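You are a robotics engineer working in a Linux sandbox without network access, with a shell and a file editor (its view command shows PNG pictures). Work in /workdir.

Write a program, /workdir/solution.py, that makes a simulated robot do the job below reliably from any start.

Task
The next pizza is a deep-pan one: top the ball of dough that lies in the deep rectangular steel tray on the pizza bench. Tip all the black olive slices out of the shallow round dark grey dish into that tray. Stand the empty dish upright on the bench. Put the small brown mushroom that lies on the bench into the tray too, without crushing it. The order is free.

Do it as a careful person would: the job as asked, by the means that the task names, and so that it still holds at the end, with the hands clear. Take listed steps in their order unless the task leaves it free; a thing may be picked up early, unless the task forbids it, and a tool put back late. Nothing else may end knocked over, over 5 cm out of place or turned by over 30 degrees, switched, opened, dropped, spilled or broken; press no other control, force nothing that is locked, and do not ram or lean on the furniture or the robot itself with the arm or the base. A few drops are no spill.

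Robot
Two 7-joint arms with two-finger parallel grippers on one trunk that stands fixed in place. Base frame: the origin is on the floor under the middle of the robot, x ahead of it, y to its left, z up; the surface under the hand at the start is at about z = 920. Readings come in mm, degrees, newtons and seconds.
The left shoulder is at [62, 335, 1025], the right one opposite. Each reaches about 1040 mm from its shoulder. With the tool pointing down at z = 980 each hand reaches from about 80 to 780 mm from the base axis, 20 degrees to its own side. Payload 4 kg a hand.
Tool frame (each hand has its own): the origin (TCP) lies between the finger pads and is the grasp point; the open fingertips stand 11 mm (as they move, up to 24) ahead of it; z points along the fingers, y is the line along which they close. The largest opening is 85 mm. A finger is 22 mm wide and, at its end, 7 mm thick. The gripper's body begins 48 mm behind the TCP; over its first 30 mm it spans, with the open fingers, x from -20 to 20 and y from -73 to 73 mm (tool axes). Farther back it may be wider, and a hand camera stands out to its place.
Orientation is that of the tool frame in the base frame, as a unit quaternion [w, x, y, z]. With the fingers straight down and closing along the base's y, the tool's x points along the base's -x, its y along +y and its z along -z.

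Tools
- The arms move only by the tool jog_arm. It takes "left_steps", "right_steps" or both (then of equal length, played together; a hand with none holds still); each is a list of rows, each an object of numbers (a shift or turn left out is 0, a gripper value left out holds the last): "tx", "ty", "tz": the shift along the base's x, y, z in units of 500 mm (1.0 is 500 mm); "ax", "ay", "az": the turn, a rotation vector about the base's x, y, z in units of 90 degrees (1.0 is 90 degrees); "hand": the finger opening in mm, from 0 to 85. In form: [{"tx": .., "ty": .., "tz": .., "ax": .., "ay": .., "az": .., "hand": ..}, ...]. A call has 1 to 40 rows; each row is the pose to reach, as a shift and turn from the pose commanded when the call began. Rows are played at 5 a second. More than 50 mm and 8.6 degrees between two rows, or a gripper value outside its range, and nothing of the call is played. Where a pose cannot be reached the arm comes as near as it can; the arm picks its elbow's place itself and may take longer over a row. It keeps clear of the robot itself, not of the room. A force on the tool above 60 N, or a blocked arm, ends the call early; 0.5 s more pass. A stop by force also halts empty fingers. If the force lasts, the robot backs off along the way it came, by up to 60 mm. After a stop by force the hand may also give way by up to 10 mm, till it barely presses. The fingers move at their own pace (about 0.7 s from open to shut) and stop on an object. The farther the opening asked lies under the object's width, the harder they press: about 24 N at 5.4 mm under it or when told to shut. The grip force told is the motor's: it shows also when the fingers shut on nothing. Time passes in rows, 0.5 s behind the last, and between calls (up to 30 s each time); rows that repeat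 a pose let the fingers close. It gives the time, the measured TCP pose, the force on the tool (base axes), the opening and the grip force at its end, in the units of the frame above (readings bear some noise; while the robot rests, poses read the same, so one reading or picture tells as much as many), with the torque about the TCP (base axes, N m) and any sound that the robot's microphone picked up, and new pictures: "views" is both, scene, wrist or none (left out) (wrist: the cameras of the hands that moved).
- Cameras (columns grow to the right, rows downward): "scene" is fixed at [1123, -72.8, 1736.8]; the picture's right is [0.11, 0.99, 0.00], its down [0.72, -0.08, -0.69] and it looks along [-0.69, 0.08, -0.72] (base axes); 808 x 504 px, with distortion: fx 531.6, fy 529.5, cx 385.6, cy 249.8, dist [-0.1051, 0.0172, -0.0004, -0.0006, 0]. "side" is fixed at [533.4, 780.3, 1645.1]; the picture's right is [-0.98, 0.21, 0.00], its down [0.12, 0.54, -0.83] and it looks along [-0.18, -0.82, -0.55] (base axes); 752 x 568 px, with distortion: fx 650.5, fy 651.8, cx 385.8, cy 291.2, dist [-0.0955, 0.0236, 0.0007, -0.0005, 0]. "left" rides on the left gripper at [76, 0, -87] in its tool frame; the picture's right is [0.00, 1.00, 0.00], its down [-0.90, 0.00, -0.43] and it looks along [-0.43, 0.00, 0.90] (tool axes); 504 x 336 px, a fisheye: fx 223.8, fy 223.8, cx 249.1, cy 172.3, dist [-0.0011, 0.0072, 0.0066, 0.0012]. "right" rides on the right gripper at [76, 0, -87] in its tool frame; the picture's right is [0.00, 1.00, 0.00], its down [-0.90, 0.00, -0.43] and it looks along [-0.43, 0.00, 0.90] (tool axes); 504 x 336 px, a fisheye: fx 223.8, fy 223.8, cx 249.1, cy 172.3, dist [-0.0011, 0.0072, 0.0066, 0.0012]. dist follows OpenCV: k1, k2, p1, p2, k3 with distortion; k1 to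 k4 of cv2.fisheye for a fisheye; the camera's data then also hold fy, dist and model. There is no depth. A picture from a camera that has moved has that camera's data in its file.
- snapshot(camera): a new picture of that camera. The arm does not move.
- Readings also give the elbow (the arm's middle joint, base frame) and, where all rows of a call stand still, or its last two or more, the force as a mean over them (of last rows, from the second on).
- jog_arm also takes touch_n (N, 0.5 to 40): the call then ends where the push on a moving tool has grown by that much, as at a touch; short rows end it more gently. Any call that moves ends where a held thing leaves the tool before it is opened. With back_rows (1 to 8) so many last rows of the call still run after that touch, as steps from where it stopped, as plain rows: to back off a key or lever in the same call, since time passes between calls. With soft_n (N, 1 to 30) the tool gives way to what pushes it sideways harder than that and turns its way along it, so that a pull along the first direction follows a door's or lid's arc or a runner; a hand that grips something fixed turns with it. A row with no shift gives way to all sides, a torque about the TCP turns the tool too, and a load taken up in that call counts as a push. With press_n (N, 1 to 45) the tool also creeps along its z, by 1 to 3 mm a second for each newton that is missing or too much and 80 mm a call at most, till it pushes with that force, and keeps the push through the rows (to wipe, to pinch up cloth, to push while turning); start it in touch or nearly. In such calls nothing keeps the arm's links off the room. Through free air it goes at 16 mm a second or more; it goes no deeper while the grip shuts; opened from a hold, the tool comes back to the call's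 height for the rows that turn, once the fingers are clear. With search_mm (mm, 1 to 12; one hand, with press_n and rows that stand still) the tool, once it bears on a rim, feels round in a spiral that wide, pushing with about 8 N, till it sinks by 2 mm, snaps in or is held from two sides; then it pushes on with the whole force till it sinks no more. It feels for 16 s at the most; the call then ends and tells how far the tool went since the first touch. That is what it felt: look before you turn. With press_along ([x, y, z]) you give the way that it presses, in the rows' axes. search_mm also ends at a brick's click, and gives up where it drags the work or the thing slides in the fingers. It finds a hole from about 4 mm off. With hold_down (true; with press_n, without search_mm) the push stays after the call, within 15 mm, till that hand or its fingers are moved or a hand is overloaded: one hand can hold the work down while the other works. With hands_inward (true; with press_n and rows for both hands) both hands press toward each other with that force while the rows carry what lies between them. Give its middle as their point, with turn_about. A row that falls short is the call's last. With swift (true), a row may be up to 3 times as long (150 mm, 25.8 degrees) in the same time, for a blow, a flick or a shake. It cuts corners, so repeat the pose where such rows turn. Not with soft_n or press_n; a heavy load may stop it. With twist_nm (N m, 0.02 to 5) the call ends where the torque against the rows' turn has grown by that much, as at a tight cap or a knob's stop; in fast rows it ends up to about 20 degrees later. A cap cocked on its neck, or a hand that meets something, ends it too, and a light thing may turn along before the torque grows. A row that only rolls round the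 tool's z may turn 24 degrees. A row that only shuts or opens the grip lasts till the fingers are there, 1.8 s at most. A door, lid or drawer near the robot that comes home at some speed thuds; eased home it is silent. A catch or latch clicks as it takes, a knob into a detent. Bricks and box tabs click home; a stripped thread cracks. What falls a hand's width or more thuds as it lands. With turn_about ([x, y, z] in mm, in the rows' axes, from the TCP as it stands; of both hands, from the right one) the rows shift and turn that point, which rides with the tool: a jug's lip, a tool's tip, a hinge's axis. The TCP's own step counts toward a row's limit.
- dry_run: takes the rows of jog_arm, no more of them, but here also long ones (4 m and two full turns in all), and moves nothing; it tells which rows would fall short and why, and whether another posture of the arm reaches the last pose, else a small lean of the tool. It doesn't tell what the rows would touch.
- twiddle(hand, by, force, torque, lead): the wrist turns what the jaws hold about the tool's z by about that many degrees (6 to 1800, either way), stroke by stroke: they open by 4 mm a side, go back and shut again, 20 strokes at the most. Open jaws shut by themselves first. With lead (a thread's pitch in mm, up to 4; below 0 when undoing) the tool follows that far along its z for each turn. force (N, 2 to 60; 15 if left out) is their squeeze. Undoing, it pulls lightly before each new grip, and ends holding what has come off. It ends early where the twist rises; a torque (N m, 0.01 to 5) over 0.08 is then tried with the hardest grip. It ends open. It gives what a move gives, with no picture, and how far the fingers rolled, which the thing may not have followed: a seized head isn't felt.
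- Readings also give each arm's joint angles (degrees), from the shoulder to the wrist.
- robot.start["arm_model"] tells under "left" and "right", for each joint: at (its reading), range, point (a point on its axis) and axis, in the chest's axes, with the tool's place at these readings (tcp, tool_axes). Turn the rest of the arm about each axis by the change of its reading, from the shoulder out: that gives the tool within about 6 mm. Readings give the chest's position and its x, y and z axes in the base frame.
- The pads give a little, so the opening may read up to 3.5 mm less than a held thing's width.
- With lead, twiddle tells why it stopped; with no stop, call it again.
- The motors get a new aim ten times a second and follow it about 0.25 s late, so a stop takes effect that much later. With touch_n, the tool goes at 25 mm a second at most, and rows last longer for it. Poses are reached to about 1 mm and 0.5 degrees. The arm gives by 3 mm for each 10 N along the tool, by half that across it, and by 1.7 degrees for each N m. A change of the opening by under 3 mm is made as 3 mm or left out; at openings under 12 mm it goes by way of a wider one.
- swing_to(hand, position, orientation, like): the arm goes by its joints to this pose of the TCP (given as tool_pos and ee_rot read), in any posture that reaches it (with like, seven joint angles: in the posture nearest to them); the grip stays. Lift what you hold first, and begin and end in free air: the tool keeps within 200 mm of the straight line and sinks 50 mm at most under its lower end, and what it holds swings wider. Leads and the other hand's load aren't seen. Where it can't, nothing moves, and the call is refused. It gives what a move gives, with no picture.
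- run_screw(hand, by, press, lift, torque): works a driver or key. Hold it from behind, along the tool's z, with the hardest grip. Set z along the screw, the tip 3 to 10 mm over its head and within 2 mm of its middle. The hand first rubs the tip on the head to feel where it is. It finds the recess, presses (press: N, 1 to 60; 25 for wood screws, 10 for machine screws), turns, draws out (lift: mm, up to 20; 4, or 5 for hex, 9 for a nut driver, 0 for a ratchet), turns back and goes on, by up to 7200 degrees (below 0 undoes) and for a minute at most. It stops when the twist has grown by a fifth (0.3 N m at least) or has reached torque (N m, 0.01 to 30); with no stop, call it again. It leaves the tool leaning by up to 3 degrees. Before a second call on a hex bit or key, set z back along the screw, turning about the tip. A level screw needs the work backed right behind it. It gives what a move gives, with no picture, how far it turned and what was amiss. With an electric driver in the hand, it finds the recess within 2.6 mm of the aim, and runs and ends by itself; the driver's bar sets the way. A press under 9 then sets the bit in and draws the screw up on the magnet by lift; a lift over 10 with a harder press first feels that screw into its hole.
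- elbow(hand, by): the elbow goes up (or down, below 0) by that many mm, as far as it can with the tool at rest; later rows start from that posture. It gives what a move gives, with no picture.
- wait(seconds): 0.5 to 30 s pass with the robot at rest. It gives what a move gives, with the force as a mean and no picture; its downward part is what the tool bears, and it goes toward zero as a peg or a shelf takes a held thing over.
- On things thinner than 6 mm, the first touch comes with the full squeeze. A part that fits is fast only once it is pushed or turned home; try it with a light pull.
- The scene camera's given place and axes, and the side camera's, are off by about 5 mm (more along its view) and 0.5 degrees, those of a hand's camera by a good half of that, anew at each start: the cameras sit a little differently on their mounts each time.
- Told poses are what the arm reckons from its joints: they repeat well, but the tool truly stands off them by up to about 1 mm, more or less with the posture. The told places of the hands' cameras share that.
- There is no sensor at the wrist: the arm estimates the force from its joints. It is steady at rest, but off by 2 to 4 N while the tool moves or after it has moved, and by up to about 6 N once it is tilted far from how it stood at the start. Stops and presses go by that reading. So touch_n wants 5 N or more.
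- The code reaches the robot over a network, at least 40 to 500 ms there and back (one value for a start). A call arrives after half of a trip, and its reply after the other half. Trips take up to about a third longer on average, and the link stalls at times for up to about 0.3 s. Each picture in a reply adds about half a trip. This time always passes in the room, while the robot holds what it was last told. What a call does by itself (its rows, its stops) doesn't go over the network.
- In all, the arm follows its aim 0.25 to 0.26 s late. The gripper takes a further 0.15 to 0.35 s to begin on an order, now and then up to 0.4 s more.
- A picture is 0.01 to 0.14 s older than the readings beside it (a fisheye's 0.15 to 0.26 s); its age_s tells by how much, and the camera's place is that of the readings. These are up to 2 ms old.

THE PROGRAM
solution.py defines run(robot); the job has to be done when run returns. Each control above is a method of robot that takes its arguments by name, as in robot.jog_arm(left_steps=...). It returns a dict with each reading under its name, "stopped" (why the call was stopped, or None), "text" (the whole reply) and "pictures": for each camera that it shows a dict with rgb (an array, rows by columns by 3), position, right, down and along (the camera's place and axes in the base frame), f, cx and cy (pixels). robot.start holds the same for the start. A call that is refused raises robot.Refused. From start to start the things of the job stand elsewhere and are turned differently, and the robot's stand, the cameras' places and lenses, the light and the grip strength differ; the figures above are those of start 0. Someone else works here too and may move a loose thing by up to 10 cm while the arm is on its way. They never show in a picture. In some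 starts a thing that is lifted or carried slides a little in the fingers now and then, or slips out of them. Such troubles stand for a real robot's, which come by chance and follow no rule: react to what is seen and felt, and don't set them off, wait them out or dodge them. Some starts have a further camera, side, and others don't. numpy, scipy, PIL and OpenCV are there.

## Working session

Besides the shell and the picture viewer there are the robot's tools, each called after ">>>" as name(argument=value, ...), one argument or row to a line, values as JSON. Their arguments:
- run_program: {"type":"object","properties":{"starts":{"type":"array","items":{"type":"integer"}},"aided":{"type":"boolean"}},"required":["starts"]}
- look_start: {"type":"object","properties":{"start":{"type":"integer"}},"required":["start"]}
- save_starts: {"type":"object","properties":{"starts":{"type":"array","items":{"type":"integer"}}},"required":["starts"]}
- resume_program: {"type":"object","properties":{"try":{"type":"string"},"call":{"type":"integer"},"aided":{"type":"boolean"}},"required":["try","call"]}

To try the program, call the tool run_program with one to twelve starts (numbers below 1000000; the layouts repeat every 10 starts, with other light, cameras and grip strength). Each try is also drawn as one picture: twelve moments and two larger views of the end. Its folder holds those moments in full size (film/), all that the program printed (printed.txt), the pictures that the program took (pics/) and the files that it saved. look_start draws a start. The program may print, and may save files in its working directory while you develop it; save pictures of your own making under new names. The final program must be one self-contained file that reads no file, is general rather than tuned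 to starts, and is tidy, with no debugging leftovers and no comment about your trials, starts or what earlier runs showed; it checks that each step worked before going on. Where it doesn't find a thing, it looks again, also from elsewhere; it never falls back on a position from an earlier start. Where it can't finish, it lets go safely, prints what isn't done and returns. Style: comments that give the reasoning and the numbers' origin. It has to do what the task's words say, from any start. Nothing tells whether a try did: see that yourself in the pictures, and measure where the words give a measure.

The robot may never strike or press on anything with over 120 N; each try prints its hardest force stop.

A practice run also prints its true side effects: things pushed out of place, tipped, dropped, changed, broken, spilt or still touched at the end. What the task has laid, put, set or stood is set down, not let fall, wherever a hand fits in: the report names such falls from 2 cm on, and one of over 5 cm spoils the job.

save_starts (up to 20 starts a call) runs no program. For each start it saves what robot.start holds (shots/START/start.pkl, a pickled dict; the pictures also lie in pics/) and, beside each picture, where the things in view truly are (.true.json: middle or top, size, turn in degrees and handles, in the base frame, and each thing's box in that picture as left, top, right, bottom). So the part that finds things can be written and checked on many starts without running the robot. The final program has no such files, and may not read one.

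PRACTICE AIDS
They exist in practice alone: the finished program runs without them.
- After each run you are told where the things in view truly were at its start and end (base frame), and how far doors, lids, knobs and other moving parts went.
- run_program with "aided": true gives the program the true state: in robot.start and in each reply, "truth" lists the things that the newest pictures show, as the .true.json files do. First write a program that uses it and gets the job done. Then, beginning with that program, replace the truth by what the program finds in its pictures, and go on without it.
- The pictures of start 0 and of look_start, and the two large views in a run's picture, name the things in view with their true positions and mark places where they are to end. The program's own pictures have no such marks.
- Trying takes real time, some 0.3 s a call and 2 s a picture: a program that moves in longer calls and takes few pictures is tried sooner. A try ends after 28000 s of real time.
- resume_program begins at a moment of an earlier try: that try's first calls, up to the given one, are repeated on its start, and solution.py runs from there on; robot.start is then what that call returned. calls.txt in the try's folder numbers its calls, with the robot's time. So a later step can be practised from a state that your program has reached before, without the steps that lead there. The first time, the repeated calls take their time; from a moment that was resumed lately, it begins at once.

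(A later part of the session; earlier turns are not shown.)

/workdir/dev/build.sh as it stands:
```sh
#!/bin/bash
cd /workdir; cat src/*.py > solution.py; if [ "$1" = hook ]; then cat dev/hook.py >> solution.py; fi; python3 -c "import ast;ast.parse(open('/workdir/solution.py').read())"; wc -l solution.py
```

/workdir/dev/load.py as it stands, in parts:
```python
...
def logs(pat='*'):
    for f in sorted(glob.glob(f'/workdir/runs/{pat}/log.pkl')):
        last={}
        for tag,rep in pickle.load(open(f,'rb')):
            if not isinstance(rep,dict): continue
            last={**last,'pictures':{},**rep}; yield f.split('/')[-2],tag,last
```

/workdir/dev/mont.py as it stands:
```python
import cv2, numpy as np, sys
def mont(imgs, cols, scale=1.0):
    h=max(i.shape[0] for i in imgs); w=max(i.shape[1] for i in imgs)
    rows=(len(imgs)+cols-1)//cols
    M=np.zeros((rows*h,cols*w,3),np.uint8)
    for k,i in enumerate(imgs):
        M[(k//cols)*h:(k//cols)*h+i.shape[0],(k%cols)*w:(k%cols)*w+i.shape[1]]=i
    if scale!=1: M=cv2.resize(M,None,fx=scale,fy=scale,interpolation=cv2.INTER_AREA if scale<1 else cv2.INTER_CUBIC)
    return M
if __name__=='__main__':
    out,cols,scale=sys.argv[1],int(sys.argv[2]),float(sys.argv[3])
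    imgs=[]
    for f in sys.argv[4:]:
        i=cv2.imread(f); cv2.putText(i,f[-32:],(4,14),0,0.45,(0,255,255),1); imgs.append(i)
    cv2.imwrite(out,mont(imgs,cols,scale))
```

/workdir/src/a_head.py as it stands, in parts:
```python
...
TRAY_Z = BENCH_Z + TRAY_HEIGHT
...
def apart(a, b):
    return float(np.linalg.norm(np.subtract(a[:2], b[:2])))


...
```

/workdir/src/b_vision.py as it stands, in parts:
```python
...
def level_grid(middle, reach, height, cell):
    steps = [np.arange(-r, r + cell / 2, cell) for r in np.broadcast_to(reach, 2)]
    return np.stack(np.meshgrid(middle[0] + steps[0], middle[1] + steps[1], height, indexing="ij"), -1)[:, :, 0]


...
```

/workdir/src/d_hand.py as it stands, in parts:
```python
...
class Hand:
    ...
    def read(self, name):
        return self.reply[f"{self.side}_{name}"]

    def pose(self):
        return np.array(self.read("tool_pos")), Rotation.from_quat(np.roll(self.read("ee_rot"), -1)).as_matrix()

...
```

```bash
cd /workdir; cat src/c_find.py src/d_hand.py
```

```text
# ---------------------------------------------------------------- finding the things

def agree(views, grid, scores, least):
    """Where the cameras together see a thing: (x, y, index of its variant), or None.

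    scores holds for each view an array over variants and cells. Each view's peaks are widened by
    its error before they are summed; those that score `least` there are then averaged, the
    exact cameras counting most. What only looks alike lies at another height, and falls apart."""
    cell = grid[1, 0, 0] - grid[0, 0, 0]
    plays = [int(1.5 * view.error(grid.mean(axis=(0, 1))) / cell) + 1 for view in views]
    total = sum(ndimage.maximum_filter(np.maximum(score, 0) ** 2, (1, 2 * play + 1, 2 * play + 1))
                for score, play in zip(scores, plays))
    variant, i, j = np.unravel_index(total.argmax(), total.shape)
    places, weights = [], []
    for view, score, play in zip(views, scores, plays):
        window = np.s_[max(i - 2 * play, 0):i + 2 * play + 1, max(j - 2 * play, 0):j + 2 * play + 1]
        peak = score[variant][window]
        if peak.max() >= least:
            places.append(grid[window][peak >= 0.97 * peak.max()].mean(axis=0))
            weights.append((peak.max() / view.error(places[-1])) ** 2)
    return np.r_[np.average(places, axis=0, weights=weights)[:2], variant] if places else None


def search_grid(near, size, height, cell, within=MOVED_BY):
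    """Round a thing's last place as far as it may have been moved, or else all that the arms reach."""
    if near is None:
        return level_grid((500, 0), np.add((350, 600), size), height, 1.5 * cell)
    return level_grid(near, within + size, height, cell)


def find_tray(views, near=None):
    """The tray's (x, y, yaw), by the two edges of its flange, which lie 2 mm under its rounded top."""
    grid = search_grid(near, TRAY_HALF[0] + 15, TRAY_Z - 2, 2.5)
    yaws = np.arange(0, 180, 2.5) if near is None else near[2] + np.arange(-35, 36, 2.5)
    scores = [np.array(list(outline_match(view, grid, flange(), yaws))) for view in views]
    found = agree(views, grid, scores, 0.35)
    return None if found is None else np.r_[found[:2], yaws[int(found[2])]]


def find_dish(views, near=None):
    """The middle of the upright dish, by its rim. Among other bowls it is the one that is dark inside."""
    grid = search_grid(near, DISH_RADIUS, RIM_Z, 1.5)
    scores = []
    for view in views:
        score = next(outline_match(view, grid, circle(DISH_RADIUS, 180), [0]))
        if near is None:
            # Olives are half as bright as the lit room (-0.7 in the logarithm), cheese as bright as it.
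            inside = ring_mean(*view.sample(view.grey, view.project(grid - 20 * Z)), grid, 0, 45)
            score = score * np.clip(inside / -0.45, 0, 1)
        scores.append(score[None])
    found = agree(views, grid, scores, 0.5)
    return None if found is None else found[:2]


def brown(view):
    """0 to 1 for the mushroom's hue. Its cap's warmth is 0.45, its pale underside's 0.15; olives and
    sauce have less green than it, oil and crust more."""
    warmth = (np.clip(view.warmth / 0.15, 0, 1) + np.clip(view.warmth / 0.4, 0, 1)) / 2
    return warmth * np.clip(2 - np.abs(view.green - 0.08 * view.warmth) / 0.025, 0, 1)


def blob_match(view, values, grid, radius):
    """For each cell: by how much a disc there stands out against the ring round it."""
    values, seen = view.sample(values, view.project(grid))
    return (ring_mean(values, seen, grid, 0, radius) - ring_mean(values, seen, grid, radius + 2, radius + 16))[None]


def find_mushroom(views, near=None, height=BENCH_Z + CAP_LEVEL, within=MOVED_BY):
    """The middle of the mushroom: a brown spot of its size with nothing brown round it."""
    grid = search_grid(near, CAP_RADIUS, height, 1.5, within)
    scores = [blob_match(view, brown(view), grid, CAP_RADIUS) for view in views]
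    found = agree(views, grid, scores, 0.35)
    return None if found is None else found[:2]


def mushroom_in_hand(view):
    """How far ahead of the TCP the mushroom sits in the fingers; None if it isn't there."""
    height = view.tool[0][2] - 8
    seen = find_mushroom([view], view.tool[0], height, within=25)
    if seen is None or apart(seen, view.tool[0]) > 22:
        return None
    spot, camera = place(inverse(view.tool), np.array([np.r_[seen, height], view.position]))
    return camera[2] + (spot[2] - camera[2]) * camera[0] / (camera[0] - spot[0])


def find_dough(views, tray):
    """The middle of the dough in the tray's frame: it is brighter and yellower than the steel round it."""
    grid = level_grid(tray, TRAY_HALF[0], BENCH_Z + DOUGH_HEIGHT / 2, 3)
    fits = (np.abs(place(inverse(tray_pose(tray)), grid)[..., :2]) < TRAY_HALF - TRAY_FLANGE - DOUGH_RADIUS).all(2)
    scores = [fits * blob_match(view, 3 * view.warmth + 8 * view.green + 0.3 * view.grey, grid, DOUGH_RADIUS)
              for view in views]
    found = agree(views, grid, scores, 0.2)
    return None if found is None else place(inverse(tray_pose(tray)), np.r_[found[:2], 0])[:2]


def fit_rim(view, dish, ways, spans):
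    """Move the dish's pose so that its rim lies best on the edges of a close picture; None if it won't.

    Poses are in the frame of the camera's own tool. Each of `ways` is a shift and a turn about the TCP
    in degrees; it is tried up to its span either way, in steps of 2, then of 0.5. Each pixel of the
    rim counts alike, so the near side, where the fingers are, counts most."""
    rim = place(dish, circle(DISH_RADIUS, 100)[0])
    best = np.zeros(6)
    for spans, step in ((spans, 2), ([2] * len(spans), 0.5)):
        tries = best + np.array(list(itertools.product(*(np.arange(-s, s + 0.1, step) for s in spans)))) @ ways
        turns = Rotation.from_rotvec(tries[:, 3:], degrees=True).as_matrix()
        pixels = view.project(place(view.tool, rim @ turns.transpose(0, 2, 1) + tries[:, None, :3]))
        along = np.roll(pixels, 1, axis=1) - np.roll(pixels, -1, axis=1)
        length = np.linalg.norm(along, axis=2) + 1e-6
        slope, seen = view.sample(view.slope, pixels)
        strength, drift = (slope ** 2).sum(axis=2), ((slope * along).sum(axis=2) / length) ** 2
        on_edge = (strength - 2 * drift) / (strength + EDGE ** 2)
        score = (on_edge * seen * length).sum(axis=1) / ((seen * length).sum(axis=1) + 50)
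        best = tries[score.argmax()]
    if score.max() < 0.5:  # the rim scores about 0.8, chance up to 0.4
        return None
    return compose((best[:3], turns[score.argmax()]), dish)


def dish_up_close(view, near):
    """The middle of the dish on the bench, if it still stands about at `near`.

    A camera's place is least sure along its view, so that error is fitted too and then taken out."""
    ways = np.array([X, Y, view.axes[2]]) @ view.tool[1]
    dish = fit_rim(view, compose(inverse(view.tool), standing(near)), np.c_[ways, 0 * ways], (14, 14, 18))
    if dish is None:
        return None
    middle = compose(view.tool, dish)[0]
    return (middle - view.axes[2] * (middle[2] - RIM_Z) / view.axes[2, 2])[:2]


def olives_in(view, dish):
    """Whether olives lie in the dish: small rings have fine edges that run every way, which
    neither the glaze's soft highlights nor the one sharp edge round its floor have."""
    inside = np.zeros_like(view.free)
    cv2.fillPoly(inside, [view.project(place(dish, circle(DISH_RADIUS - 14)[0])).astype(np.int32)], 1)
    size = 4 * view.camera["f"] / np.linalg.norm(place(dish, -DISH_HEIGHT * Z) - view.position)  # 4 mm
    down, right = np.gradient(view.grey - ndimage.gaussian_filter(view.grey, size / 2))
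    slope = (right + 1j * down) * (inside & view.free)
    field = slope ** 2 / (np.abs(slope) ** 2 + EDGE ** 2)
    every_way = ndimage.gaussian_filter(np.abs(field), size) - np.abs(ndimage.gaussian_filter(field, size))
    return every_way.max() > 0.6  # olives give up to 0.9, the bare dish mostly under 0.4


# ---------------------------------------------------------------- the arms

SAFE_Z = TRAY_Z + 70  # from here up a hand, also with the mushroom in it, passes over everything


class Hand:
    """One arm with its gripper and its camera."""

    def __init__(self, robot, side):
        self.robot, self.side, self.reply = robot, side, robot.start
        self.sign = 1 if side == "left" else -1
        self.parked = False
        self.still_holds = None  # while something is carried: a test for whether it is still there
        self.camera_offset = np.zeros(3)  # in the tool's frame
        model = robot.start["arm_model"][side]
        shoulder, elbow, wrist = np.array(model["point"])[[1, 3, 5]]
        self.shoulder = robot.start["chest position"] + shoulder @ robot.start["chest axes"]
        self.length = np.linalg.norm(model["tcp"] - wrist)
        # 35 mm short of a straight arm, where the joints would race.
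        self.reach = np.linalg.norm(elbow - shoulder) + np.linalg.norm(wrist - elbow) - 35

    def read(self, name):
        return self.reply[f"{self.side}_{name}"]

    def pose(self):
        return np.array(self.read("tool_pos")), Rotation.from_quat(np.roll(self.read("ee_rot"), -1)).as_matrix()

    def view(self):
        tool = self.pose()
        picture = self.robot.snapshot(camera=self.side)["pictures"][self.side]
        return View(picture, tool[1] @ self.camera_offset, tool, self.read("width"))

    def wrist(self, pose):
        return backed(pose, self.length)[0]

    def within_reach(self, pose):
        """The pose with the tool leaned toward the shoulder as far as the arm's length asks."""
        for _ in range(30):
            if np.linalg.norm(self.wrist(pose) - self.shoulder) <= self.reach:
                break
            pose = pose[0], turn(np.cross(pose[1][:, 2], pose[0] - self.shoulder), 1.5) @ pose[1]
        return pose

    def twist(self, pose):
        """The tool's yaw against the arm's own direction, 0 to 360: the last joint can't turn through 0."""
        return self.sign * (bearing(-pose[1][:, 0]) - bearing(self.wrist(pose) - self.shoulder)) % 360

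    def downward(self, point, twist, lean=0):
        """The pose with the fingers pointing down at a point, leaned about the line along which they close."""
        point = np.array(point, float)
        yaw = bearing(point - self.shoulder) + self.sign * twist
        return self.within_reach((point, turn(Z, yaw) @ DOWN @ turn(Y, lean)))

    def steps(self, way, mm, degrees):
        """Poses from here through those of `way`, at most so far apart."""
        poses = []
        for (start, axes), end in zip([self.pose()] + way, way):
            shift, swing = end[0] - start, Rotation.from_matrix(end[1] @ axes.T).as_rotvec()
            count = int(max(np.linalg.norm(shift) / mm, np.degrees(np.linalg.norm(swing)) / degrees)) + 1
            poses += [(start + part * shift, Rotation.from_rotvec(part * swing).as_matrix() @ axes)
                      for part in np.arange(1, count + 1) / count]
        return poses

    def rows(self, poses):
        """Rows count from the measured pose, which also makes up for the arm's give under a load."""
        start, axes = self.pose()
        rows = [np.r_[(point - start) / 500, Rotation.from_matrix(to @ axes.T).as_rotvec(degrees=True) / 90]
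                for point, to in poses]
        return [dict(zip(("tx", "ty", "tz", "ax", "ay", "az"), map(float, row))) for row in rows]

    def can(self, way):
        reply = self.robot.dry_run(**{f"{self.side}_steps": self.rows(way)})
        return "fall short" not in reply["text"]

    def move(self, way, mm=35, degrees=7.5, touch=None):
        """Follow the poses of `way`. With touch (N) it ends at a touch, and returns whether there was one."""
        self.parked = False
        guard = {} if touch is None else {"touch_n": touch}
        poses = self.steps(way, mm, degrees)
        while poses:
            part = poses[:22]  # so that a call's rotation vectors stay under half a turn
            self.reply = self.robot.jog_arm(**{f"{self.side}_steps": self.rows(part)}, **guard)
            stopped, done = self.reply["stopped"], len(part)
            if stopped and "left the tool" in stopped:
                # A light hold can lose touch for a moment, so the camera decides.
                if self.still_holds and not self.still_holds():
                    raise Trouble("it slipped out of the fingers")
                done = 1 + int(np.argmin([np.linalg.norm(point - self.pose()[0]) for point, _ in part]))
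            elif stopped and touch:
                return True
            elif stopped:
                raise Trouble(stopped)
            elif np.linalg.norm(part[-1][0] - self.pose()[0]) > 10:
                raise Trouble(f"the {self.side} hand can't reach")
            poses = self.steps(poses[done:], mm + 1, degrees + 0.5)
        return False

    def grip(self, opening):
        """Set the fingers; they may take 0.75 s to begin and 0.7 s to get there."""
        self.reply = self.robot.jog_arm(**{f"{self.side}_steps": [{"hand": float(opening)}] * 4})

    def route(self, pose):
        """The way to a pose; a long turn gets a stop half way, so that it goes round the free side."""
        here = self.pose()
        if abs(self.twist(here) - self.twist(pose)) < 150:
            return [pose]
        return [self.downward((here[0] + pose[0]) / 2, (self.twist(here) + self.twist(pose)) / 2), pose]

    def rise(self, height=SAFE_Z):
        point, axes = self.pose()
        if point[2] < height - 5:
            self.move([self.within_reach((np.r_[point[:2], height], axes))], mm=25)

    def swing(self, pose):
        """Go by the joints into the posture with the elbow up; a swing may sink by 50 mm."""
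        self.rise(SAFE_Z + 50)
        self.parked = False
        self.reply = self.robot.swing_to(
            hand=self.side, position=pose[0].tolist(), like=[0, 0, 0, 80, 0, 100, 180 - self.twist(pose)],
            orientation=np.roll(Rotation.from_matrix(pose[1]).as_quat(), 1).tolist())
        if self.reply["stopped"]:
            raise Trouble(self.reply["stopped"])

    def park(self):
        """Wait high up before its own shoulder, out of the other arm's way."""
        if not self.parked:
            self.swing(self.downward((340, 370 * self.sign, 1200), 30))
            self.parked = True
```

```bash
cd /workdir; cat src/e_plan.py src/f_job.py
```

```text
# ---------------------------------------------------------------- where the hands go

PINCH_Z = BENCH_Z + 32  # the cap's widest part then lies on the pads, 15 mm above the fingertips
PINCH_OPENING = 72.0    # 11 mm of play on each side of the cap
WALL_OPENING = 26.0     # 10 mm of play on each side of the dish's wall; the lower finger still clears the bench
TWISTS = np.arange(30, 331, 10)


def plan_pinch(hand, mushroom, tray, dish):
    """The grasp on the mushroom that keeps the hand, and its camera's sight, clear of tray and dish."""
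    points = np.vstack([gripper_points(PINCH_OPENING, 12), np.linspace((76, 0, -87), (CAP_RADIUS, 0, 0), 12)])
    options = []
    for twist, lean in itertools.product(TWISTS, (0, -15, 15, -30, 30)):
        pose = hand.downward(np.r_[mushroom, PINCH_Z], twist, lean)
        room = clearance(place(pose, points), tray, dish=dish)
        options.append((min(room, 18) - abs(lean) / 3 - abs(twist - 90) / 100, room, pose))
    _, room, pose = max(options, key=lambda option: option[0])
    if room < 2:
        raise Trouble("no hand fits round the mushroom")
    return pose


def plan_spot(hand, tray, dough, height):
    """The pose in the tray that leaves most room round hand and mushroom, with little turning to get there."""
    cap = circle(CAP_RADIUS, 12)[0] - 15 * Z
    points = np.vstack([gripper_points(2 * CAP_RADIUS + 14, 16), cap * [1, 1, -1]])
    now = hand.twist(hand.pose())
    options = []
    for spot in place(tray_pose(tray), level_grid((0, 0), (108, 72), height - TRAY_Z, 12).reshape(-1, 3)):
        if clearance(spot + cap, tray, dough) > 12:
            for twist in TWISTS[::2]:
                pose = hand.downward(spot, twist)
                room = clearance(place(pose, points), tray, dough)
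                options.append((min(room, 25) - abs(twist - now) / 60 - apart(spot, hand.shoulder) / 40, room, pose))
    _, room, pose = max(options, key=lambda option: option[0], default=(0, 0, None))
    if room < 5:
        raise Trouble("there is no room for the mushroom in the tray")
    return pose


def wall_grip(hand):
    """The tool's pose on the dish's wall, in the dish's frame, whose x points to the pouring lip.

    The fingers lie along the wall, 35 mm deep. They hold it 140 degrees from the lip: out of the
    olives' way, with the weight hanging nearly along them while it pours, and the camera on top."""
    out = turn(Z, 140 * hand.sign) @ X
    up = np.sin(np.radians(WALL_LEAN)) * out + np.cos(np.radians(WALL_LEAN)) * Z
    camera = hand.sign * np.cross(Z, out)
    return (DISH_RADIUS - 2) * out - 11 * up, np.c_[camera, np.cross(camera, up), -up]


def tipped(hand, tray, tilt):
    """The dish's pose over the tray at this tilt.

    It pours toward the arm's own side, which the wrist can follow well past the upright. The lip
    stays 25 mm short of the middle, as the olives fly on, and sinks to just above the flange as
    soon as the dish's bottom has risen clear of it."""
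    heading = turn(Z, hand.sign * np.interp(tilt, (20, 60, 120), (40, 60, 75)))
    lip = np.r_[tray[:2], TRAY_Z + np.interp(tilt, (20, 45, 65), (64, 26, 8))] - 25 * heading[:, 0]
    axes = heading @ turn(Y, tilt)
    return lip - DISH_RADIUS * axes[:, 0], axes


CARRY = TRAY_Z + 30 - BENCH_Z  # the lift that takes the dish's bottom 30 mm over the flange


def plan_wall_grasp(hand, dish, tray):
    """A grasp on the robot's side of the dish from which the arm can do the whole pour."""
    grip = wall_grip(hand)
    for yaw in (40, 55, 25, 70, 10):
        grasp = compose(standing(dish, hand.sign * yaw), grip)
        folded = np.linalg.norm(hand.wrist(grasp) - hand.shoulder) < 275  # the elbow's stop is at 243
        if folded or clearance(place(grasp, gripper_points(WALL_OPENING, 12)), tray) < 10:
            continue
        pour = [compose(tipped(hand, tray, tilt), grip) for tilt in (20, 45, 65, 90, 125)]
        if hand.can(hand.route(shifted(grasp, CARRY * Z)) + [grasp, shifted(grasp, CARRY * Z)] + pour):
            return grasp
    return None


# ---------------------------------------------------------------- the job

FINDERS = {"tray": find_tray, "dish": find_dish, "mushroom": find_mushroom}


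class Job:
    def __init__(self, robot):
        self.robot = robot
        self.left, self.right = self.hands = Hand(robot, "left"), Hand(robot, "right")
        self.fixed = {name: np.zeros(3) for name in robot.start["pictures"] if name not in ("left", "right")}
        self.at = {}       # where each thing was last seen
        self.dough = None  # in the tray's frame
        self.held = None   # the dish's pose in the frame of the tool that holds it

    # -------- looking

    def views(self):
        """New pictures from the fixed cameras and from the hands that are over the bench."""
        return ([View(self.robot.snapshot(camera=name)["pictures"][name], offset)
                 for name, offset in self.fixed.items()] + [hand.view() for hand in self.hands if not hand.parked])

    def outlooks(self):
        """The present pictures, and then more, with an empty hand over other parts of the bench."""
        yield self.views()
        for (x, y), hand in itertools.product(((430, 200), (560, 300), (360, 420)), self.hands):
            if not hand.still_holds:
                hand.swing(hand.downward((x, y * hand.sign, 1180), 30))
                yield self.views()
                hand.park()

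    def search(self, name):
        """Find a thing again: first round its last place, then anywhere, then from elsewhere."""
        for views in self.outlooks():
            for near in [self.at[name], None] if name in self.at else [None]:
                found = FINDERS[name](views, near)
                if found is not None:
                    self.at[name] = found
                    return views
        raise Trouble(f"the {name} can't be found")

    def survey(self):
        """Find tray and dough, and line the fixed cameras up with the more exact ones on the hands."""
        views = self.search("tray")
        for name, view in zip(self.fixed, views):
            alone = find_tray([view], self.at["tray"])
            if alone is not None and apart(alone, self.at["tray"]) < 30:
                self.fixed[name][:2] = (self.at["tray"] - alone)[:2]
        for name in ("dish", "mushroom"):
            found = FINDERS[name](views)
            if found is not None:
                self.at[name] = found
        for views in itertools.chain([views], self.outlooks()):
            self.dough = find_dough(views, self.at["tray"])
            if self.dough is not None:
                return
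        raise Trouble("no dough is seen in the tray")

    def where(self, name):
        if name not in self.at:
            self.search(name)
        return self.at[name]

    def close_in(self, hand, name, plan, look):
        """Go through the poses that plan() gives, looking at the thing from each and following it.

        The last pose is held till a look confirms the one before. If the thing turns out to have
        been moved, the hand rises, it is searched for and the plan is made anew."""
        for _ in range(4):
            first = self.where(name)
            for other in self.hands:
                if other is not hand:
                    other.park()
            stages = plan()
            hand.rise()
            for count, stage in enumerate(stages + stages[-1:] * 2, 1):
                before = self.at[name]
                hand.move(hand.route(shifted(stage, np.r_[(before - first)[:2], 0])), mm=30)
                seen = look(before)
                if seen is None or apart(seen, before) > 13:  # thrice the cameras' usual error
                    break
                self.at[name] = seen
                if count >= len(stages) and apart(seen, before) < 5:
                    return shifted(stage, np.r_[(seen - first)[:2], 0])
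            hand.rise()
            self.search(name)
        raise Trouble(f"the {name} is never where it was just seen")

    # -------- the mushroom

    def move_mushroom(self):
        hand = self.left if self.where("mushroom")[1] > self.at["tray"][1] - 100 else self.right
        hand.grip(PINCH_OPENING)

        def plan():
            grasp = plan_pinch(hand, self.at["mushroom"], self.at["tray"], self.at.get("dish"))
            return [hand.within_reach(backed(grasp, mm)) for mm in (150, 100, 65, 35)]

        def look(near):
            return find_mushroom([hand.view()], near, within=40)

        grasp = backed(self.close_in(hand, "mushroom", plan, look), -35)
        try:
            if hand.move([grasp], mm=5, touch=8):
                raise Trouble("the hand met something on its way down to the mushroom")
            seen = look(self.at["mushroom"])
            if seen is None or apart(seen, self.at["mushroom"]) > 13:
                raise Trouble("the mushroom was moved at the last moment")
            self.pinch(hand)
            self.lay_mushroom(hand, grasp)
        finally:
            if hand.still_holds and hand.still_holds():  # it couldn't be laid in the tray: put it back
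                hand.rise()
                hand.move(hand.route(hand.within_reach(shifted(grasp, (SAFE_Z - PINCH_Z) * Z))))
                hand.move([grasp], mm=5, touch=8)
            hand.still_holds = None
            self.at["mushroom"] = hand.pose()[0][:2]
            hand.grip(2 * CAP_RADIUS + 14)
            hand.rise(SAFE_Z + 30)

    @staticmethod
    def pinch(hand):
        """Shut on the cap just hard enough. It dents from 7 N on and pushes back by about 3 N a mm, so
        the opening goes down by 1 mm a time till 1 N shows; the jaws can't make such small steps
        directly, so each begins from wider."""
        for opening in np.arange(2 * CAP_RADIUS - 0.5, 38, -1):
            hand.grip(opening)
            if hand.read("finger_force") >= 1:
                return
            hand.grip(opening + 5)
        raise Trouble("the fingers found no mushroom")

    def lay_mushroom(self, hand, grasp):
        def depth():
            found = mushroom_in_hand(hand.view())
            if found is None:
                raise Trouble("the mushroom is not in the fingers")
            return found

        def plan():
            spot = plan_spot(hand, self.at["tray"], self.dough, PINCH_Z)
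            return [hand.within_reach(shifted(spot, mm * Z)) for mm in (165, 120, 80)]

        gripped = depth()
        hand.still_holds = lambda: mushroom_in_hand(hand.view()) is not None
        hand.move([backed(grasp, 30)], mm=10)
        depth()
        hand.rise()
        depth()
        above = self.close_in(hand, "tray", plan, lambda near: find_tray(self.views(), near))
        # The tray's floor lies 2 mm over the bench; what the mushroom has slid down is allowed for.
        height = PINCH_Z + 3 + np.clip(depth() - gripped, 0, 15)
        if hand.move([hand.downward(np.r_[above[0][:2], height], hand.twist(above))], mm=5, touch=8):
            raise Trouble("the hand met something in the tray")
        hand.still_holds = None

    def mushroom_is_in_tray(self):
        self.search("mushroom")
        spot = place(inverse(tray_pose(self.at["tray"])), np.r_[self.at["mushroom"], 0])
        return bool(np.all(np.abs(spot[:2]) < TRAY_HALF - TRAY_FLANGE))

    # -------- the dish

    def move_dish(self):
        dish = self.where("dish")
        for hand in self.hands:
            hand.park()
        hand = next((hand for hand in (self.right, self.left) if plan_wall_grasp(hand, dish, self.at["tray"])), None)
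        if hand is None:
            raise Trouble("neither arm can take the dish and tip it")
        hand.grip(WALL_OPENING)

        def plan():
            grasp = plan_wall_grasp(hand, self.at["dish"], self.at["tray"])
            if grasp is None:
                raise Trouble(f"the {hand.side} arm can no longer take the dish")
            return [shifted(backed(grasp, 46), mm * Z) for mm in (110, 65, 30, 0)]  # ends 10 mm over the rim

        grasp = backed(self.close_in(hand, "dish", plan, lambda near: dish_up_close(hand.view(), near)), -46)
        try:
            self.take_wall(hand, grasp)
            self.pour(hand)
        finally:
            if hand.still_holds and hand.still_holds():
                self.stand_dish(hand, compose(grasp, inverse(wall_grip(hand))))
            hand.still_holds = None
            hand.grip(WALL_OPENING - 4)
            hand.move([backed(hand.pose(), 50)], mm=12)
            hand.rise(SAFE_Z + 30)

    def take_wall(self, hand, grasp):
        """First shut on the bare top of the wall, which centres the dish. Then slide down the wall
        nearly shut, which pushes the olives aside instead of pinching one."""
        for back, opening in ((18, WALL_OPENING), (0, 13)):
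            if hand.read("width") < opening - 3:
                hand.grip(opening)
            if hand.move([backed(grasp, back)], mm=5, touch=8):
                raise Trouble("a finger met something at the dish")
            hand.grip(0)
            if not 2 < hand.read("width") < 8.5:  # the wall is 5 mm thick
                raise Trouble(f"the fingers shut to {hand.read('width')} mm, so not on the dish's wall")
        # The dish's pose is known now, so what the camera makes of it is the camera's own error.
        self.held = inverse(wall_grip(hand))
        hand.camera_offset = np.zeros(3)
        view = hand.view()
        seen = fit_rim(view, self.held, np.c_[view.axes @ view.tool[1], np.zeros((3, 3))], (10, 10, 18))
        if seen is None:
            raise Trouble("the dish doesn't lie in the fingers as it should")
        hand.camera_offset = self.held[0] - seen[0]
        hand.still_holds = lambda: hand.read("width") > 1

    def measure_dish(self, hand):
        """Between flat pads the wall can slide out along the fingers and pivot about their closing line."""
        if not hand.still_holds():
            raise Trouble("the dish slipped out of the fingers")
        view = hand.view()
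        ways = np.array([[0, 0, 1, 0, 0, 0], [0, 0, 0, 0, 0.5, 0]])
        self.held = fit_rim(view, shifted(inverse(wall_grip(hand)), 10 * Z), ways, (14, 60)) or self.held
        return view

    def carry(self, hand, way, **how):
        """Move the dish through these poses of its own, however it lies in the fingers."""
        return hand.move([compose(pose, inverse(self.held)) for pose in way], **how)

    def tilt(self, hand):
        return np.degrees(np.arccos(np.clip(compose(hand.pose(), self.held)[1][2, 2], -1, 1)))

    def tip_to(self, hand, tilt, degrees, lift=0):
        tilts = np.linspace(max(self.tilt(hand), 20), tilt, 2 + int(abs(tilt - self.tilt(hand)) / 10))
        self.carry(hand, [shifted(tipped(hand, self.at["tray"], t), lift * Z) for t in tilts], mm=22, degrees=degrees)

    def pour(self, hand):
        start = compose(hand.pose(), self.held)
        self.carry(hand, [shifted(start, 4 * Z), shifted(start, 12 * Z), shifted(start, CARRY * Z)], mm=20)
        # The olives begin to run at about 60 degrees; before each stage dish and tray are looked at again.
        for tilt, degrees in ((20, 4), (55, 5), (125, 3)):
            self.measure_dish(hand)
            self.search("tray")
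            self.tip_to(hand, tilt, degrees)
        for _ in range(3):
            view = self.measure_dish(hand)
            if not olives_in(view, compose(view.tool, self.held)):
                return
            pose = tipped(hand, self.at["tray"], 125)
            self.carry(hand, [shifted(pose, 20 * Z), pose] * 3, mm=25)

    def stand_dish(self, hand, home):
        """Stand the dish back where it stood, level, and feel it land."""
        if self.tilt(hand) > 25:
            self.tip_to(hand, 20, 6, lift=10)
            self.measure_dish(hand)
        self.carry(hand, [shifted(home, CARRY * Z)], mm=25, degrees=5)
        for height in (60, 20):
            self.measure_dish(hand)
            self.carry(hand, [shifted(home, height * Z)], mm=20, degrees=5)
        self.measure_dish(hand)
        if not self.carry(hand, [shifted(home, 12 * Z), shifted(home, -15 * Z)], mm=2.5, degrees=1.5, touch=6):
            raise Trouble("the dish met no bench")

    def dish_is_empty(self):
        hand = next((hand for hand in self.hands if not hand.parked), self.right)
        self.search("dish")
        # Looking from above the middle, which the fingers don't hide.
        hand.rise()
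        over = hand.downward(np.r_[self.at["dish"], SAFE_Z + 30], hand.twist(hand.pose()))
        hand.move(hand.route(shifted(over, -50 * over[1][:, 0])))
        view = hand.view()
        seen = dish_up_close(view, self.at["dish"])
        if seen is None:
            raise Trouble("the dish doesn't stand upright")
        return not olives_in(view, standing(seen))

    # -------- the whole

    def insist(self, action, is_done):
        """Do a step, look whether it is done, and repeat it if not."""
        for _ in range(4):
            try:
                action()
            except (Trouble, self.robot.Refused) as trouble:
                print("Broke off:", trouble)
            if is_done():
                return
        raise Trouble("four attempts failed")


def run(robot):
    job = Job(robot)
    steps = (("finding the tray with the dough", job.survey),
             ("putting the mushroom into the tray", lambda: job.insist(job.move_mushroom, job.mushroom_is_in_tray)),
             ("emptying the dish into the tray and standing it back",
              lambda: job.insist(job.move_dish, job.dish_is_empty)),
             ("taking the left hand away", job.left.park), ("taking the right hand away", job.right.park))
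    for name, step in steps:
        try:
            step()
            print("Done:", name)
        except (Trouble, robot.Refused) as trouble:
            print(f"NOT done: {name}: {trouble}")
```

```bash
cd /workdir; cat dev/hook.py dev/load.py dev/t8.py dev/t12.py
```

```text
# ---- practice hook
import pickle as _pickle
_run = run
class _Spy:
    def __init__(s, robot): s._r = robot; s.log = []; s.start = robot.start; s.Refused = robot.Refused; s.t = 0
    def __getattr__(s, name):
        f = getattr(s._r, name)
        def call(**kw):
            import sys
            fr = sys._getframe(1); tag = []
            while fr and fr.f_code.co_name not in ('run', 'insist'): tag.append(fr.f_code.co_name); fr = fr.f_back
            r = f(**kw); s.t = r.get('time_s', s.t)
            s.log.append(('/'.join(tag[::-1]), {**r, 'call': name, 'kw': kw}))
            if r.get('stopped'): print('   stop', s.t, '/'.join(tag[::-1]), r['stopped'][:110])
            return r
        return call
def run(robot):
    spy = _Spy(robot); spy.log.append(('start', dict(robot.start)))
    try: _run(spy)
    finally: _pickle.dump(spy.log, open('log.pkl', 'wb'))
import glob,json,pickle,sys
sys.path.insert(0,'/workdir/dev')
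from mont import mont
for f in sorted(glob.glob('/workdir/src/*.py')): exec(compile(open(f).read(),f,'exec'))
def q2R(q): return Rotation.from_quat([q[1],q[2],q[3],q[0]]).as_matrix()
def views_of(rep):
    out={}
    for n,p in rep.get('pictures',{}).items():
        if n in('left','right'): out[n]=View(p,0,(np.array(rep[n+'_tool_pos']),q2R(rep[n+'_ee_rot'])),rep[n+'_width'])
        else: out[n]=View(p)
    return out
def shot(i):
    s=pickle.load(open(f'/workdir/shots/{i}/start.pkl','rb')); t={}
    for f in glob.glob(f'/workdir/shots/{i}/pics/000_*.true.json'):
        for x in json.load(open(f))['things']: t[x['name']]=x
    return s,t
def truth(rep): return {t['name']:t for t in (rep['truth']['things'] if isinstance(rep['truth'],dict) else rep['truth'])}

def logs(pat='*'):
    for f in sorted(glob.glob(f'/workdir/runs/{pat}/log.pkl')):
        last={}
        for tag,rep in pickle.load(open(f,'rb')):
            if not isinstance(rep,dict): continue
            last={**last,'pictures':{},**rep}; yield f.split('/')[-2],tag,last
from load import *
import time
def err(f,c): return '   None  ' if f is None else f'{f[0]-c[0]:+4.0f} {f[1]-c[1]:+4.0f}'
for i in range(0,40):
    s,t=shot(i); V=views_of(s); line=f'{i:2d}'
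    for names in (('scene','side','left','right'),('scene','left','right')):
        vs=[V[n] for n in names]; t0=time.time()
        T=find_tray(vs); D=find_dish(vs); M=find_mushroom(vs); G=find_dough(vs,T)
        G=None if G is None else place(tray_pose(T),np.r_[G,0])
        c=np.array(t['dough tray']['centre'])
        line+=f" || T {err(T,c)} {T[2]:5.1f} D {err(D,t['stoneware dish']['centre'])} M {err(M,t['mushroom']['centre'])} G {err(G,c+[30,0,0])} {time.time()-t0:.1f}s"
    print(line,flush=True)
from load import *
import time
class R: pass
for i in range(10):
    s,t=shot(i); r=R(); r.start=s; h=Hand(r,'left')
    m=np.array(t['mushroom']['centre'][:2]); T=np.r_[t['dough tray']['centre'][:2],90]; D=np.array(t['stoneware dish']['centre'][:2])
    t0=time.time(); g=plan_pinch(h,m,T,D); t1=time.time()
    h.reply=dict(s,left_tool_pos=g[0],left_ee_rot=np.roll(Rotation.from_matrix(g[1]).as_quat(),1))
    dough=np.array([0,-25.]); p=plan_spot(h,T,dough,PINCH_Z)
    print(i,m,'twist',round(h.twist(g)),'z',g[1][:,2].round(2),'room',round(clearance(place(g,gripper_points(72,6)),T,dish=D),1),'| spot',(p[0][:2]-T[:2]).round(),round(h.twist(p)),p[1][:,2].round(2),round(clearance(place(p,gripper_points(64,6)),T,dough),1),round(t1-t0,2),round(time.time()-t1,2))
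```

```bash
cd /workdir; python3 - <<'E'
import re
p='src/e_plan.py'; s=open(p).read()
s=s.replace("""                options.append((min(room, 25) - abs(twist - now) / 60 - apart(spot, hand.shoulder) / 40, room, pose))
""","""                lean = np.degrees(np.arccos(min(-pose[1][2, 2], 1)))
                effort = lean + abs(twist - now) / 60 + apart(spot, hand.shoulder) / 40
                options.append((min(room, 20) - effort, room, pose))
""")
s=s.replace("level_grid((0, 0), (108, 72), height - TRAY_Z, 12)","level_grid((0, 0), (96, 72), height - TRAY_Z, 12)")
s=s.replace("min(room, 18) - abs(lean) / 3","min(room, 15) - abs(lean) / 3")
open(p,'w').write(s)
E
cd dev; python3 t12.py; cd ..; dev/build.sh hook
```

```text
0 [316. 215.] twist 90 z [ 0.  0. -1.] room 146.3 | spot [-24.  72.] 130 [ 0.  0. -1.] 17.4 0.06 0.47
1 [337. 120.] twist 90 z [ 0.  0. -1.] room 62.6 | spot [-24.  72.] 130 [ 0.  0. -1.] 16.3 0.05 0.33
2 [639. 264.] twist 250 z [ 0.  0. -1.] room 18.5 | spot [-48.  60.] 190 [ 0.  0. -1.] 13.0 0.06 0.52
3 [479.  99.] twist 58 z [ 0.24  0.09 -0.97] room 17.3 | spot [-24.  72.] 130 [ 0.  0. -1.] 17.1 0.05 0.37
4 [587. 264.] twist 250 z [ 0.  0. -1.] room 18.0 | spot [-48.  60.] 190 [ 0.  0. -1.] 12.8 0.05 0.26
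5 [481. 229.] twist 110 z [ 0.  0. -1.] room 18.1 | spot [-24.  72.] 130 [ 0.  0. -1.] 17.1 0.04 0.26
6 [420.  89.] twist 70 z [ 0.23  0.11 -0.97] room 20.8 | spot [-24.  72.] 130 [ 0.  0. -1.] 17.2 0.04 0.2
7 [278. 220.] twist 90 z [ 0.  0. -1.] room 61.2 | spot [-24.  72.] 130 [ 0.  0. -1.] 17.2 0.04 0.2
8 [434. 214.] twist 90 z [ 0.  0. -1.] room 59.4 | spot [-24.  72.] 130 [ 0.  0. -1.] 17.4 0.04 0.33
9 [667. 273.] twist 270 z [ 0.  0. -1.] room 10.0 | spot [-48.  60.] 190 [ 0.  0. -1.] 13.5 0.05 0.3
931 solution.py
```

>>> run_program(
  starts=[0],
  aided=true,
)

```text
start 0: the program ran to its end; ended at 126 s after 104 calls; force stops 0; side effects: none; picture: runs/012_start0/film.png
truly, at the start (base frame, mm): stoneware dish middle [376.0, -92.0, 943.0], turned 98.0 degrees; dough tray middle [660.0, -30.0, 970.0], turned 90.0 degrees; pizza bench top [677.0, -360.0, 920.0], turned 90.0 degrees; mushroom middle [316.0, 215.0, 942.0], turned -165.0 degrees
truly, at the end (base frame, mm): stoneware dish middle [377.0, -98.0, 943.0], turned 90.0 degrees; dough tray middle [660.0, -30.0, 970.0], turned 90.0 degrees; pizza bench top [677.0, -360.0, 920.0], turned 90.0 degrees; mushroom middle [613.0, 27.0, 946.0], turned -71.0 degrees; sauce ladle middle [365.0, 460.0, 950.0], turned 98.0 degrees; serving spoon middle [455.0, 450.0, 931.0], turned 93.0 degrees; kitchen scale tare button middle [549.0, 420.0, 939.0], slid to -0.0 (shut 0.0, open 2.0); baking paper middle [565.0, -403.0, 924.0], its own corners [[732.0, -565.0, 971.0], [733.0, -247.0, 970.0], [388.0, -228.0, 920.0], [388.0, -576.0, 921.0]], 100% lying open; pizza middle [568.0, -398.0, 923.0]; pepper strip middle [591.0, -515.0, 929.0]; kitchen scale middle [635.0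, 475.0, 929.0], turned -90.0 degrees
truly, parts that move: kitchen scale tare button slides from 0 (shut) to 2 (open) mm: -0 at the start, -0 to -0 on the way, -0 at the end; top bench unit drawer slides from 0 (shut) to 475 (open) mm: 0 at the start, 0 to 0 on the way, 0 at the end
Done: finding the tray with the dough
   stop 24.2 move_mushroom/pinch/grip stopped in row 4 (left hand): the held thing left the tool; the commanded pose is now the measured one
Done: putting the mushroom into the tray
   stop 109.6 move_dish/stand_dish/carry/move stopped in row 14 (right hand): the force on the tool changed by as much as was asked; the commanded pose now 
Done: emptying the dish into the tray and standing it back
Done: taking the left hand away
Done: taking the right hand away
```

View /workdir/runs/012_start0/film.png

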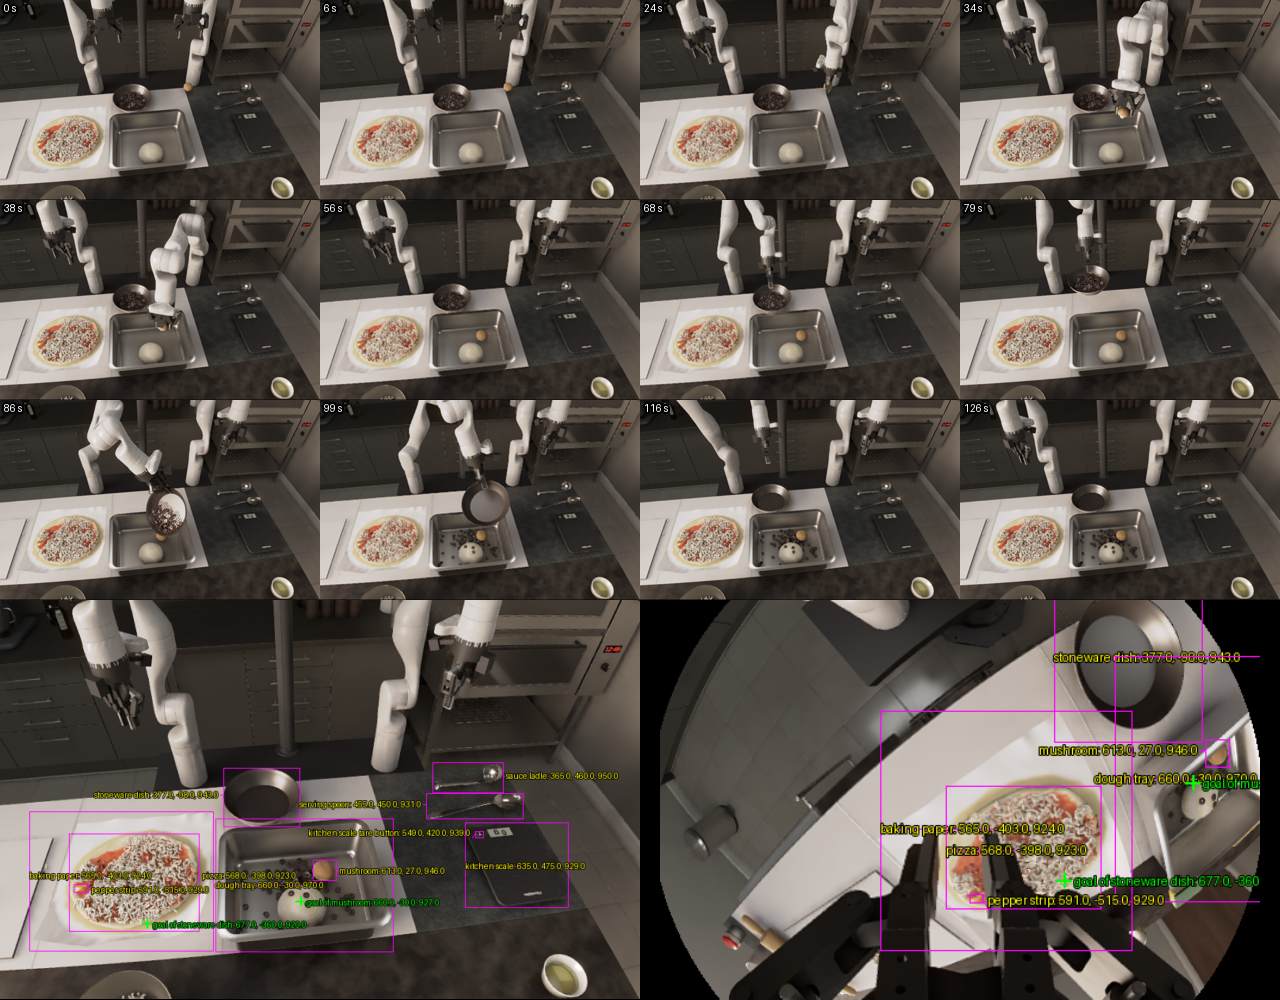

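```bash
cd /workdir; cat > dev/show.py <<'E'
from load import *
for run_,tag,r in logs(sys.argv[1]):
    if r.get('call') in('snapshot',) and len(sys.argv)<3: continue
    side='right' if any('right' in str(k) or v=='right' for k,v in r.get('kw',{}).items() if isinstance(v,(str,list))) else 'left'
    n=[len(v) for v in r.get('kw',{}).values() if isinstance(v,list)][:1]
    print(f"{r['time_s']:6.1f} {r.get('call','')[:8]:8s}{str(n):5s} {tag[-48:]:48s} {side[0]} {np.round(r[side+'_tool_pos']).astype(int)} w{r[side+'_width']:5.1f} g{r[side+'_finger_force']:5.1f} F{np.round(r[side+'_ft_force'],1)} {(r.get('stopped') or '')[:70]}")
E
cd dev; python3 show.py 012_start0
```

```text
   0.0         []    start                                            l [ 332  176 1270] w 85.2 g  0.0 F[0. 0. 0.] 
   5.7 jog_arm [4]   move_mushroom/grip                               l [ 332  176 1270] w 72.4 g  0.0 F[-0.1  0.1  0. ] 
   7.8 swing_to[3]   move_mushroom/close_in/park/swing                r [ 340 -371 1200] w 85.2 g  0.0 F[-0.3  0.7  0.8] 
  10.2 jog_arm [9]   move_mushroom/close_in/move                      l [ 315  218 1102] w 72.4 g  0.0 F[-1.7  0.1 -1. ] 
  11.3 jog_arm [2]   move_mushroom/close_in/move                      l [ 315  215 1052] w 72.4 g  0.1 F[-0.9  0.   1.2] 
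  12.4 jog_arm [2]   move_mushroom/close_in/move                      l [ 315  216 1016] w 72.4 g  0.2 F[-1.5 -0.1 -0.1] 
  13.3 jog_arm [1]   move_mushroom/close_in/move                      l [316 216 987] w 72.4 g  0.0 F[-1.4  1.7  0.2] 
  15.6 jog_arm [8]   move_mushroom/move                               l [316 216 952] w 72.4 g  0.1 F[-0.6  1.5 -0.1] 
  17.4 jog_arm [4]   move_mushroom/pinch/grip                         l [317 216 952] w 49.2 g  0.1 F[ 0.   1.5 -0.7] 
  19.0 jog_arm [4]   move_mushroom/pinch/grip                         l [317 216 952] w 54.4 g  0.0 F[ 0.   1.5 -0.7] 
  20.8 jog_arm [4]   move_mushroom/pinch/grip                         l [317 216 952] w 48.8 g  0.5 F[ 0.   1.5 -0.4] 
  22.3 jog_arm [4]   move_mushroom/pinch/grip                         l [317 216 952] w 53.6 g  0.2 F[-0.1  1.5 -0.6] 
  24.2 jog_arm [4]   move_mushroom/pinch/grip                         l [316 216 952] w 48.0 g  0.7 F[ 0.6  0.7 -0.7] stopped in row 4 (left hand): the held thing left the tool; the comman
  25.5 jog_arm [4]   move_mushroom/pinch/grip                         l [316 216 952] w 52.8 g  0.1 F[ 0.6  0.7 -1.2] 
  27.5 jog_arm [4]   move_mushroom/pinch/grip                         l [316 216 952] w 47.6 g  3.2 F[ 0.7  0.7 -0.6] 
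  28.8 jog_arm [3]   move_mushroom/lay_mushroom/move                  l [316 216 982] w 47.6 g  3.1 F[-1.4  0.7 -1.6] 
  30.5 jog_arm [5]   move_mushroom/lay_mushroom/rise/move             l [ 316  217 1090] w 47.6 g  3.1 F[-2.1  1.1 -1.4] 
  34.3 jog_arm [13]  move_mushroom/lay_mushroom/close_in/move         l [ 610   30 1117] w 47.2 g  2.8 F[-1.3  0.3 -0.7] 
  36.0 jog_arm [2]   move_mushroom/lay_mushroom/close_in/move         l [ 610   31 1072] w 47.2 g  3.1 F[-2.   0.5  0.2] 
  37.8 jog_arm [2]   move_mushroom/lay_mushroom/close_in/move         l [ 611   30 1032] w 47.2 g  2.6 F[-1.2  0.   0.2] 
  42.4 jog_arm [15]  move_mushroom/lay_mushroom/move                  l [612  31 958] w 47.2 g  3.0 F[-1.6 -0.5 -1.3] 
  44.2 jog_arm [4]   move_mushroom/grip                               l [611  30 958] w 64.8 g  0.1 F[-1.6 -0.5 -1.1] 
  46.1 jog_arm [7]   move_mushroom/rise/move                          l [ 611   30 1121] w 64.8 g  0.0 F[-0.6 -0.4 -0.4] 
  47.6 jog_arm [1]   move_dish/park/swing/rise/move                   l [ 611   30 1139] w 64.8 g  0.0 F[-1.7  0.4  0.2] 
  56.2 swing_to[3]   move_dish/park/swing                             l [ 340  370 1200] w 64.8 g  0.0 F[-1.3 -0.1 -0.1] 
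  56.2 dry_run [8]   move_dish/<genexpr>/plan_wall_grasp/can          r [ 340 -370 1200] w 85.2 g  0.2 F[-0.4 -0.5  1.8] 
  59.1 jog_arm [4]   move_dish/grip                                   r [ 340 -370 1200] w 26.0 g  0.1 F[-0.5 -0.3  1.7] 
  59.1 dry_run [8]   move_dish/close_in/plan/plan_wall_grasp/can      r [ 340 -370 1200] w 26.0 g  0.1 F[-0.5 -0.3  1.7] 
  61.9 jog_arm [11]  move_dish/close_in/move                          r [ 264  -90 1106] w 26.0 g  0.0 F[-0.5  0.5  1. ] 
  63.1 jog_arm [2]   move_dish/close_in/move                          r [ 268  -91 1060] w 26.0 g  0.1 F[1.5 0.9 2.1] 
  64.3 jog_arm [2]   move_dish/close_in/move                          r [ 267  -90 1026] w 26.0 g  0.1 F[0.9 1.1 1.9] 
  65.5 jog_arm [2]   move_dish/close_in/move                          r [268 -93 995] w 26.0 g  0.1 F[0.4 0.  2.1] 
  67.5 jog_arm [6]   move_dish/take_wall/move                         r [281 -94 971] w 26.0 g  0.2 F[-0.3  2.1  3.9] 
  70.2 jog_arm [4]   move_dish/take_wall/grip                         r [281 -95 971] w  5.2 g 22.4 F[0.6 2.1 2.6] 
  72.8 jog_arm [4]   move_dish/take_wall/grip                         r [281 -94 971] w 12.8 g  0.1 F[0.  3.  1.5] 
  74.1 jog_arm [4]   move_dish/take_wall/move                         r [291 -95 956] w 12.8 g  0.1 F[-2.3  1.2  3.4] 
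  76.1 jog_arm [4]   move_dish/take_wall/grip                         r [290 -95 955] w  5.6 g 22.3 F[-2.   2.4  3.6] 
  78.4 jog_arm [8]   move_dish/pour/carry/move                        r [ 290  -95 1085] w  5.6 g 23.1 F[ 0.7  1.4 -6.5] 
  82.5 jog_arm [13]  move_dish/pour/tip_to/carry/move                 r [ 481   42 1133] w  5.6 g 23.5 F[ 1.1  0.2 -5.1] 
  85.8 jog_arm [9]   move_dish/pour/tip_to/carry/move                 r [ 544   45 1167] w  6.0 g 23.2 F[ 0.1  2.  -4.9] 
  91.7 jog_arm [22]  move_dish/pour/tip_to/carry/move                 r [ 608  -65 1186] w  5.6 g 23.1 F[ 1.6  5.4 -5.5] 
  93.7 jog_arm [7]   move_dish/pour/tip_to/carry/move                 r [ 619 -104 1167] w  5.6 g 23.3 F[ 0.7  5.  -3.3] 
  98.9 jog_arm [22]  move_dish/stand_dish/tip_to/carry/move           r [ 490   47 1147] w  5.2 g 22.9 F[ 0.5  1.5 -2.7] 
  99.7 jog_arm [1]   move_dish/stand_dish/tip_to/carry/move           r [ 481   42 1141] w  5.6 g 22.6 F[ 0.   3.3 -3.1] 
 102.8 jog_arm [10]  move_dish/stand_dish/carry/move                  r [ 292  -92 1083] w  5.6 g 23.0 F[ 0.8  2.8 -3. ] 
 104.3 jog_arm [4]   move_dish/stand_dish/carry/move                  r [ 289  -93 1015] w  5.6 g 22.9 F[ 1.5  1.4 -2.2] 
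 106.2 jog_arm [2]   move_dish/stand_dish/carry/move                  r [288 -94 981] w  5.6 g 22.8 F[ 1.2  2.6 -3.7] 
 109.6 jog_arm [15]  move_dish/stand_dish/carry/move                  r [288 -93 955] w  5.6 g 22.8 F[-1.2  1.4 -0.6] stopped in row 14 (right hand): the force on the tool changed by as mu
 112.3 jog_arm [4]   move_dish/grip                                   r [288 -94 954] w 22.0 g  0.0 F[0.8 1.9 1.6] 
 113.9 jog_arm [5]   move_dish/move                                   r [263 -98 998] w 22.0 g  0.0 F[ 0.5  3.1 -0.3] 
 115.4 jog_arm [5]   move_dish/rise/move                              r [ 263  -98 1120] w 22.0 g  0.0 F[0.  1.5 0.4] 
 118.2 jog_arm [7]   dish_is_empty/move                               r [ 345 -136 1119] w 22.0 g  0.1 F[0.4 1.5 0.5] 
 119.3 jog_arm [1]   park/swing/rise/move                             r [ 345 -136 1141] w 22.0 g  0.1 F[ 1.  -0.2 -0.6] 
 125.5 swing_to[3]   park/swing                                       r [ 340 -370 1199] w 22.0 g  0.0 F[2.1 2.3 0.9] 
```

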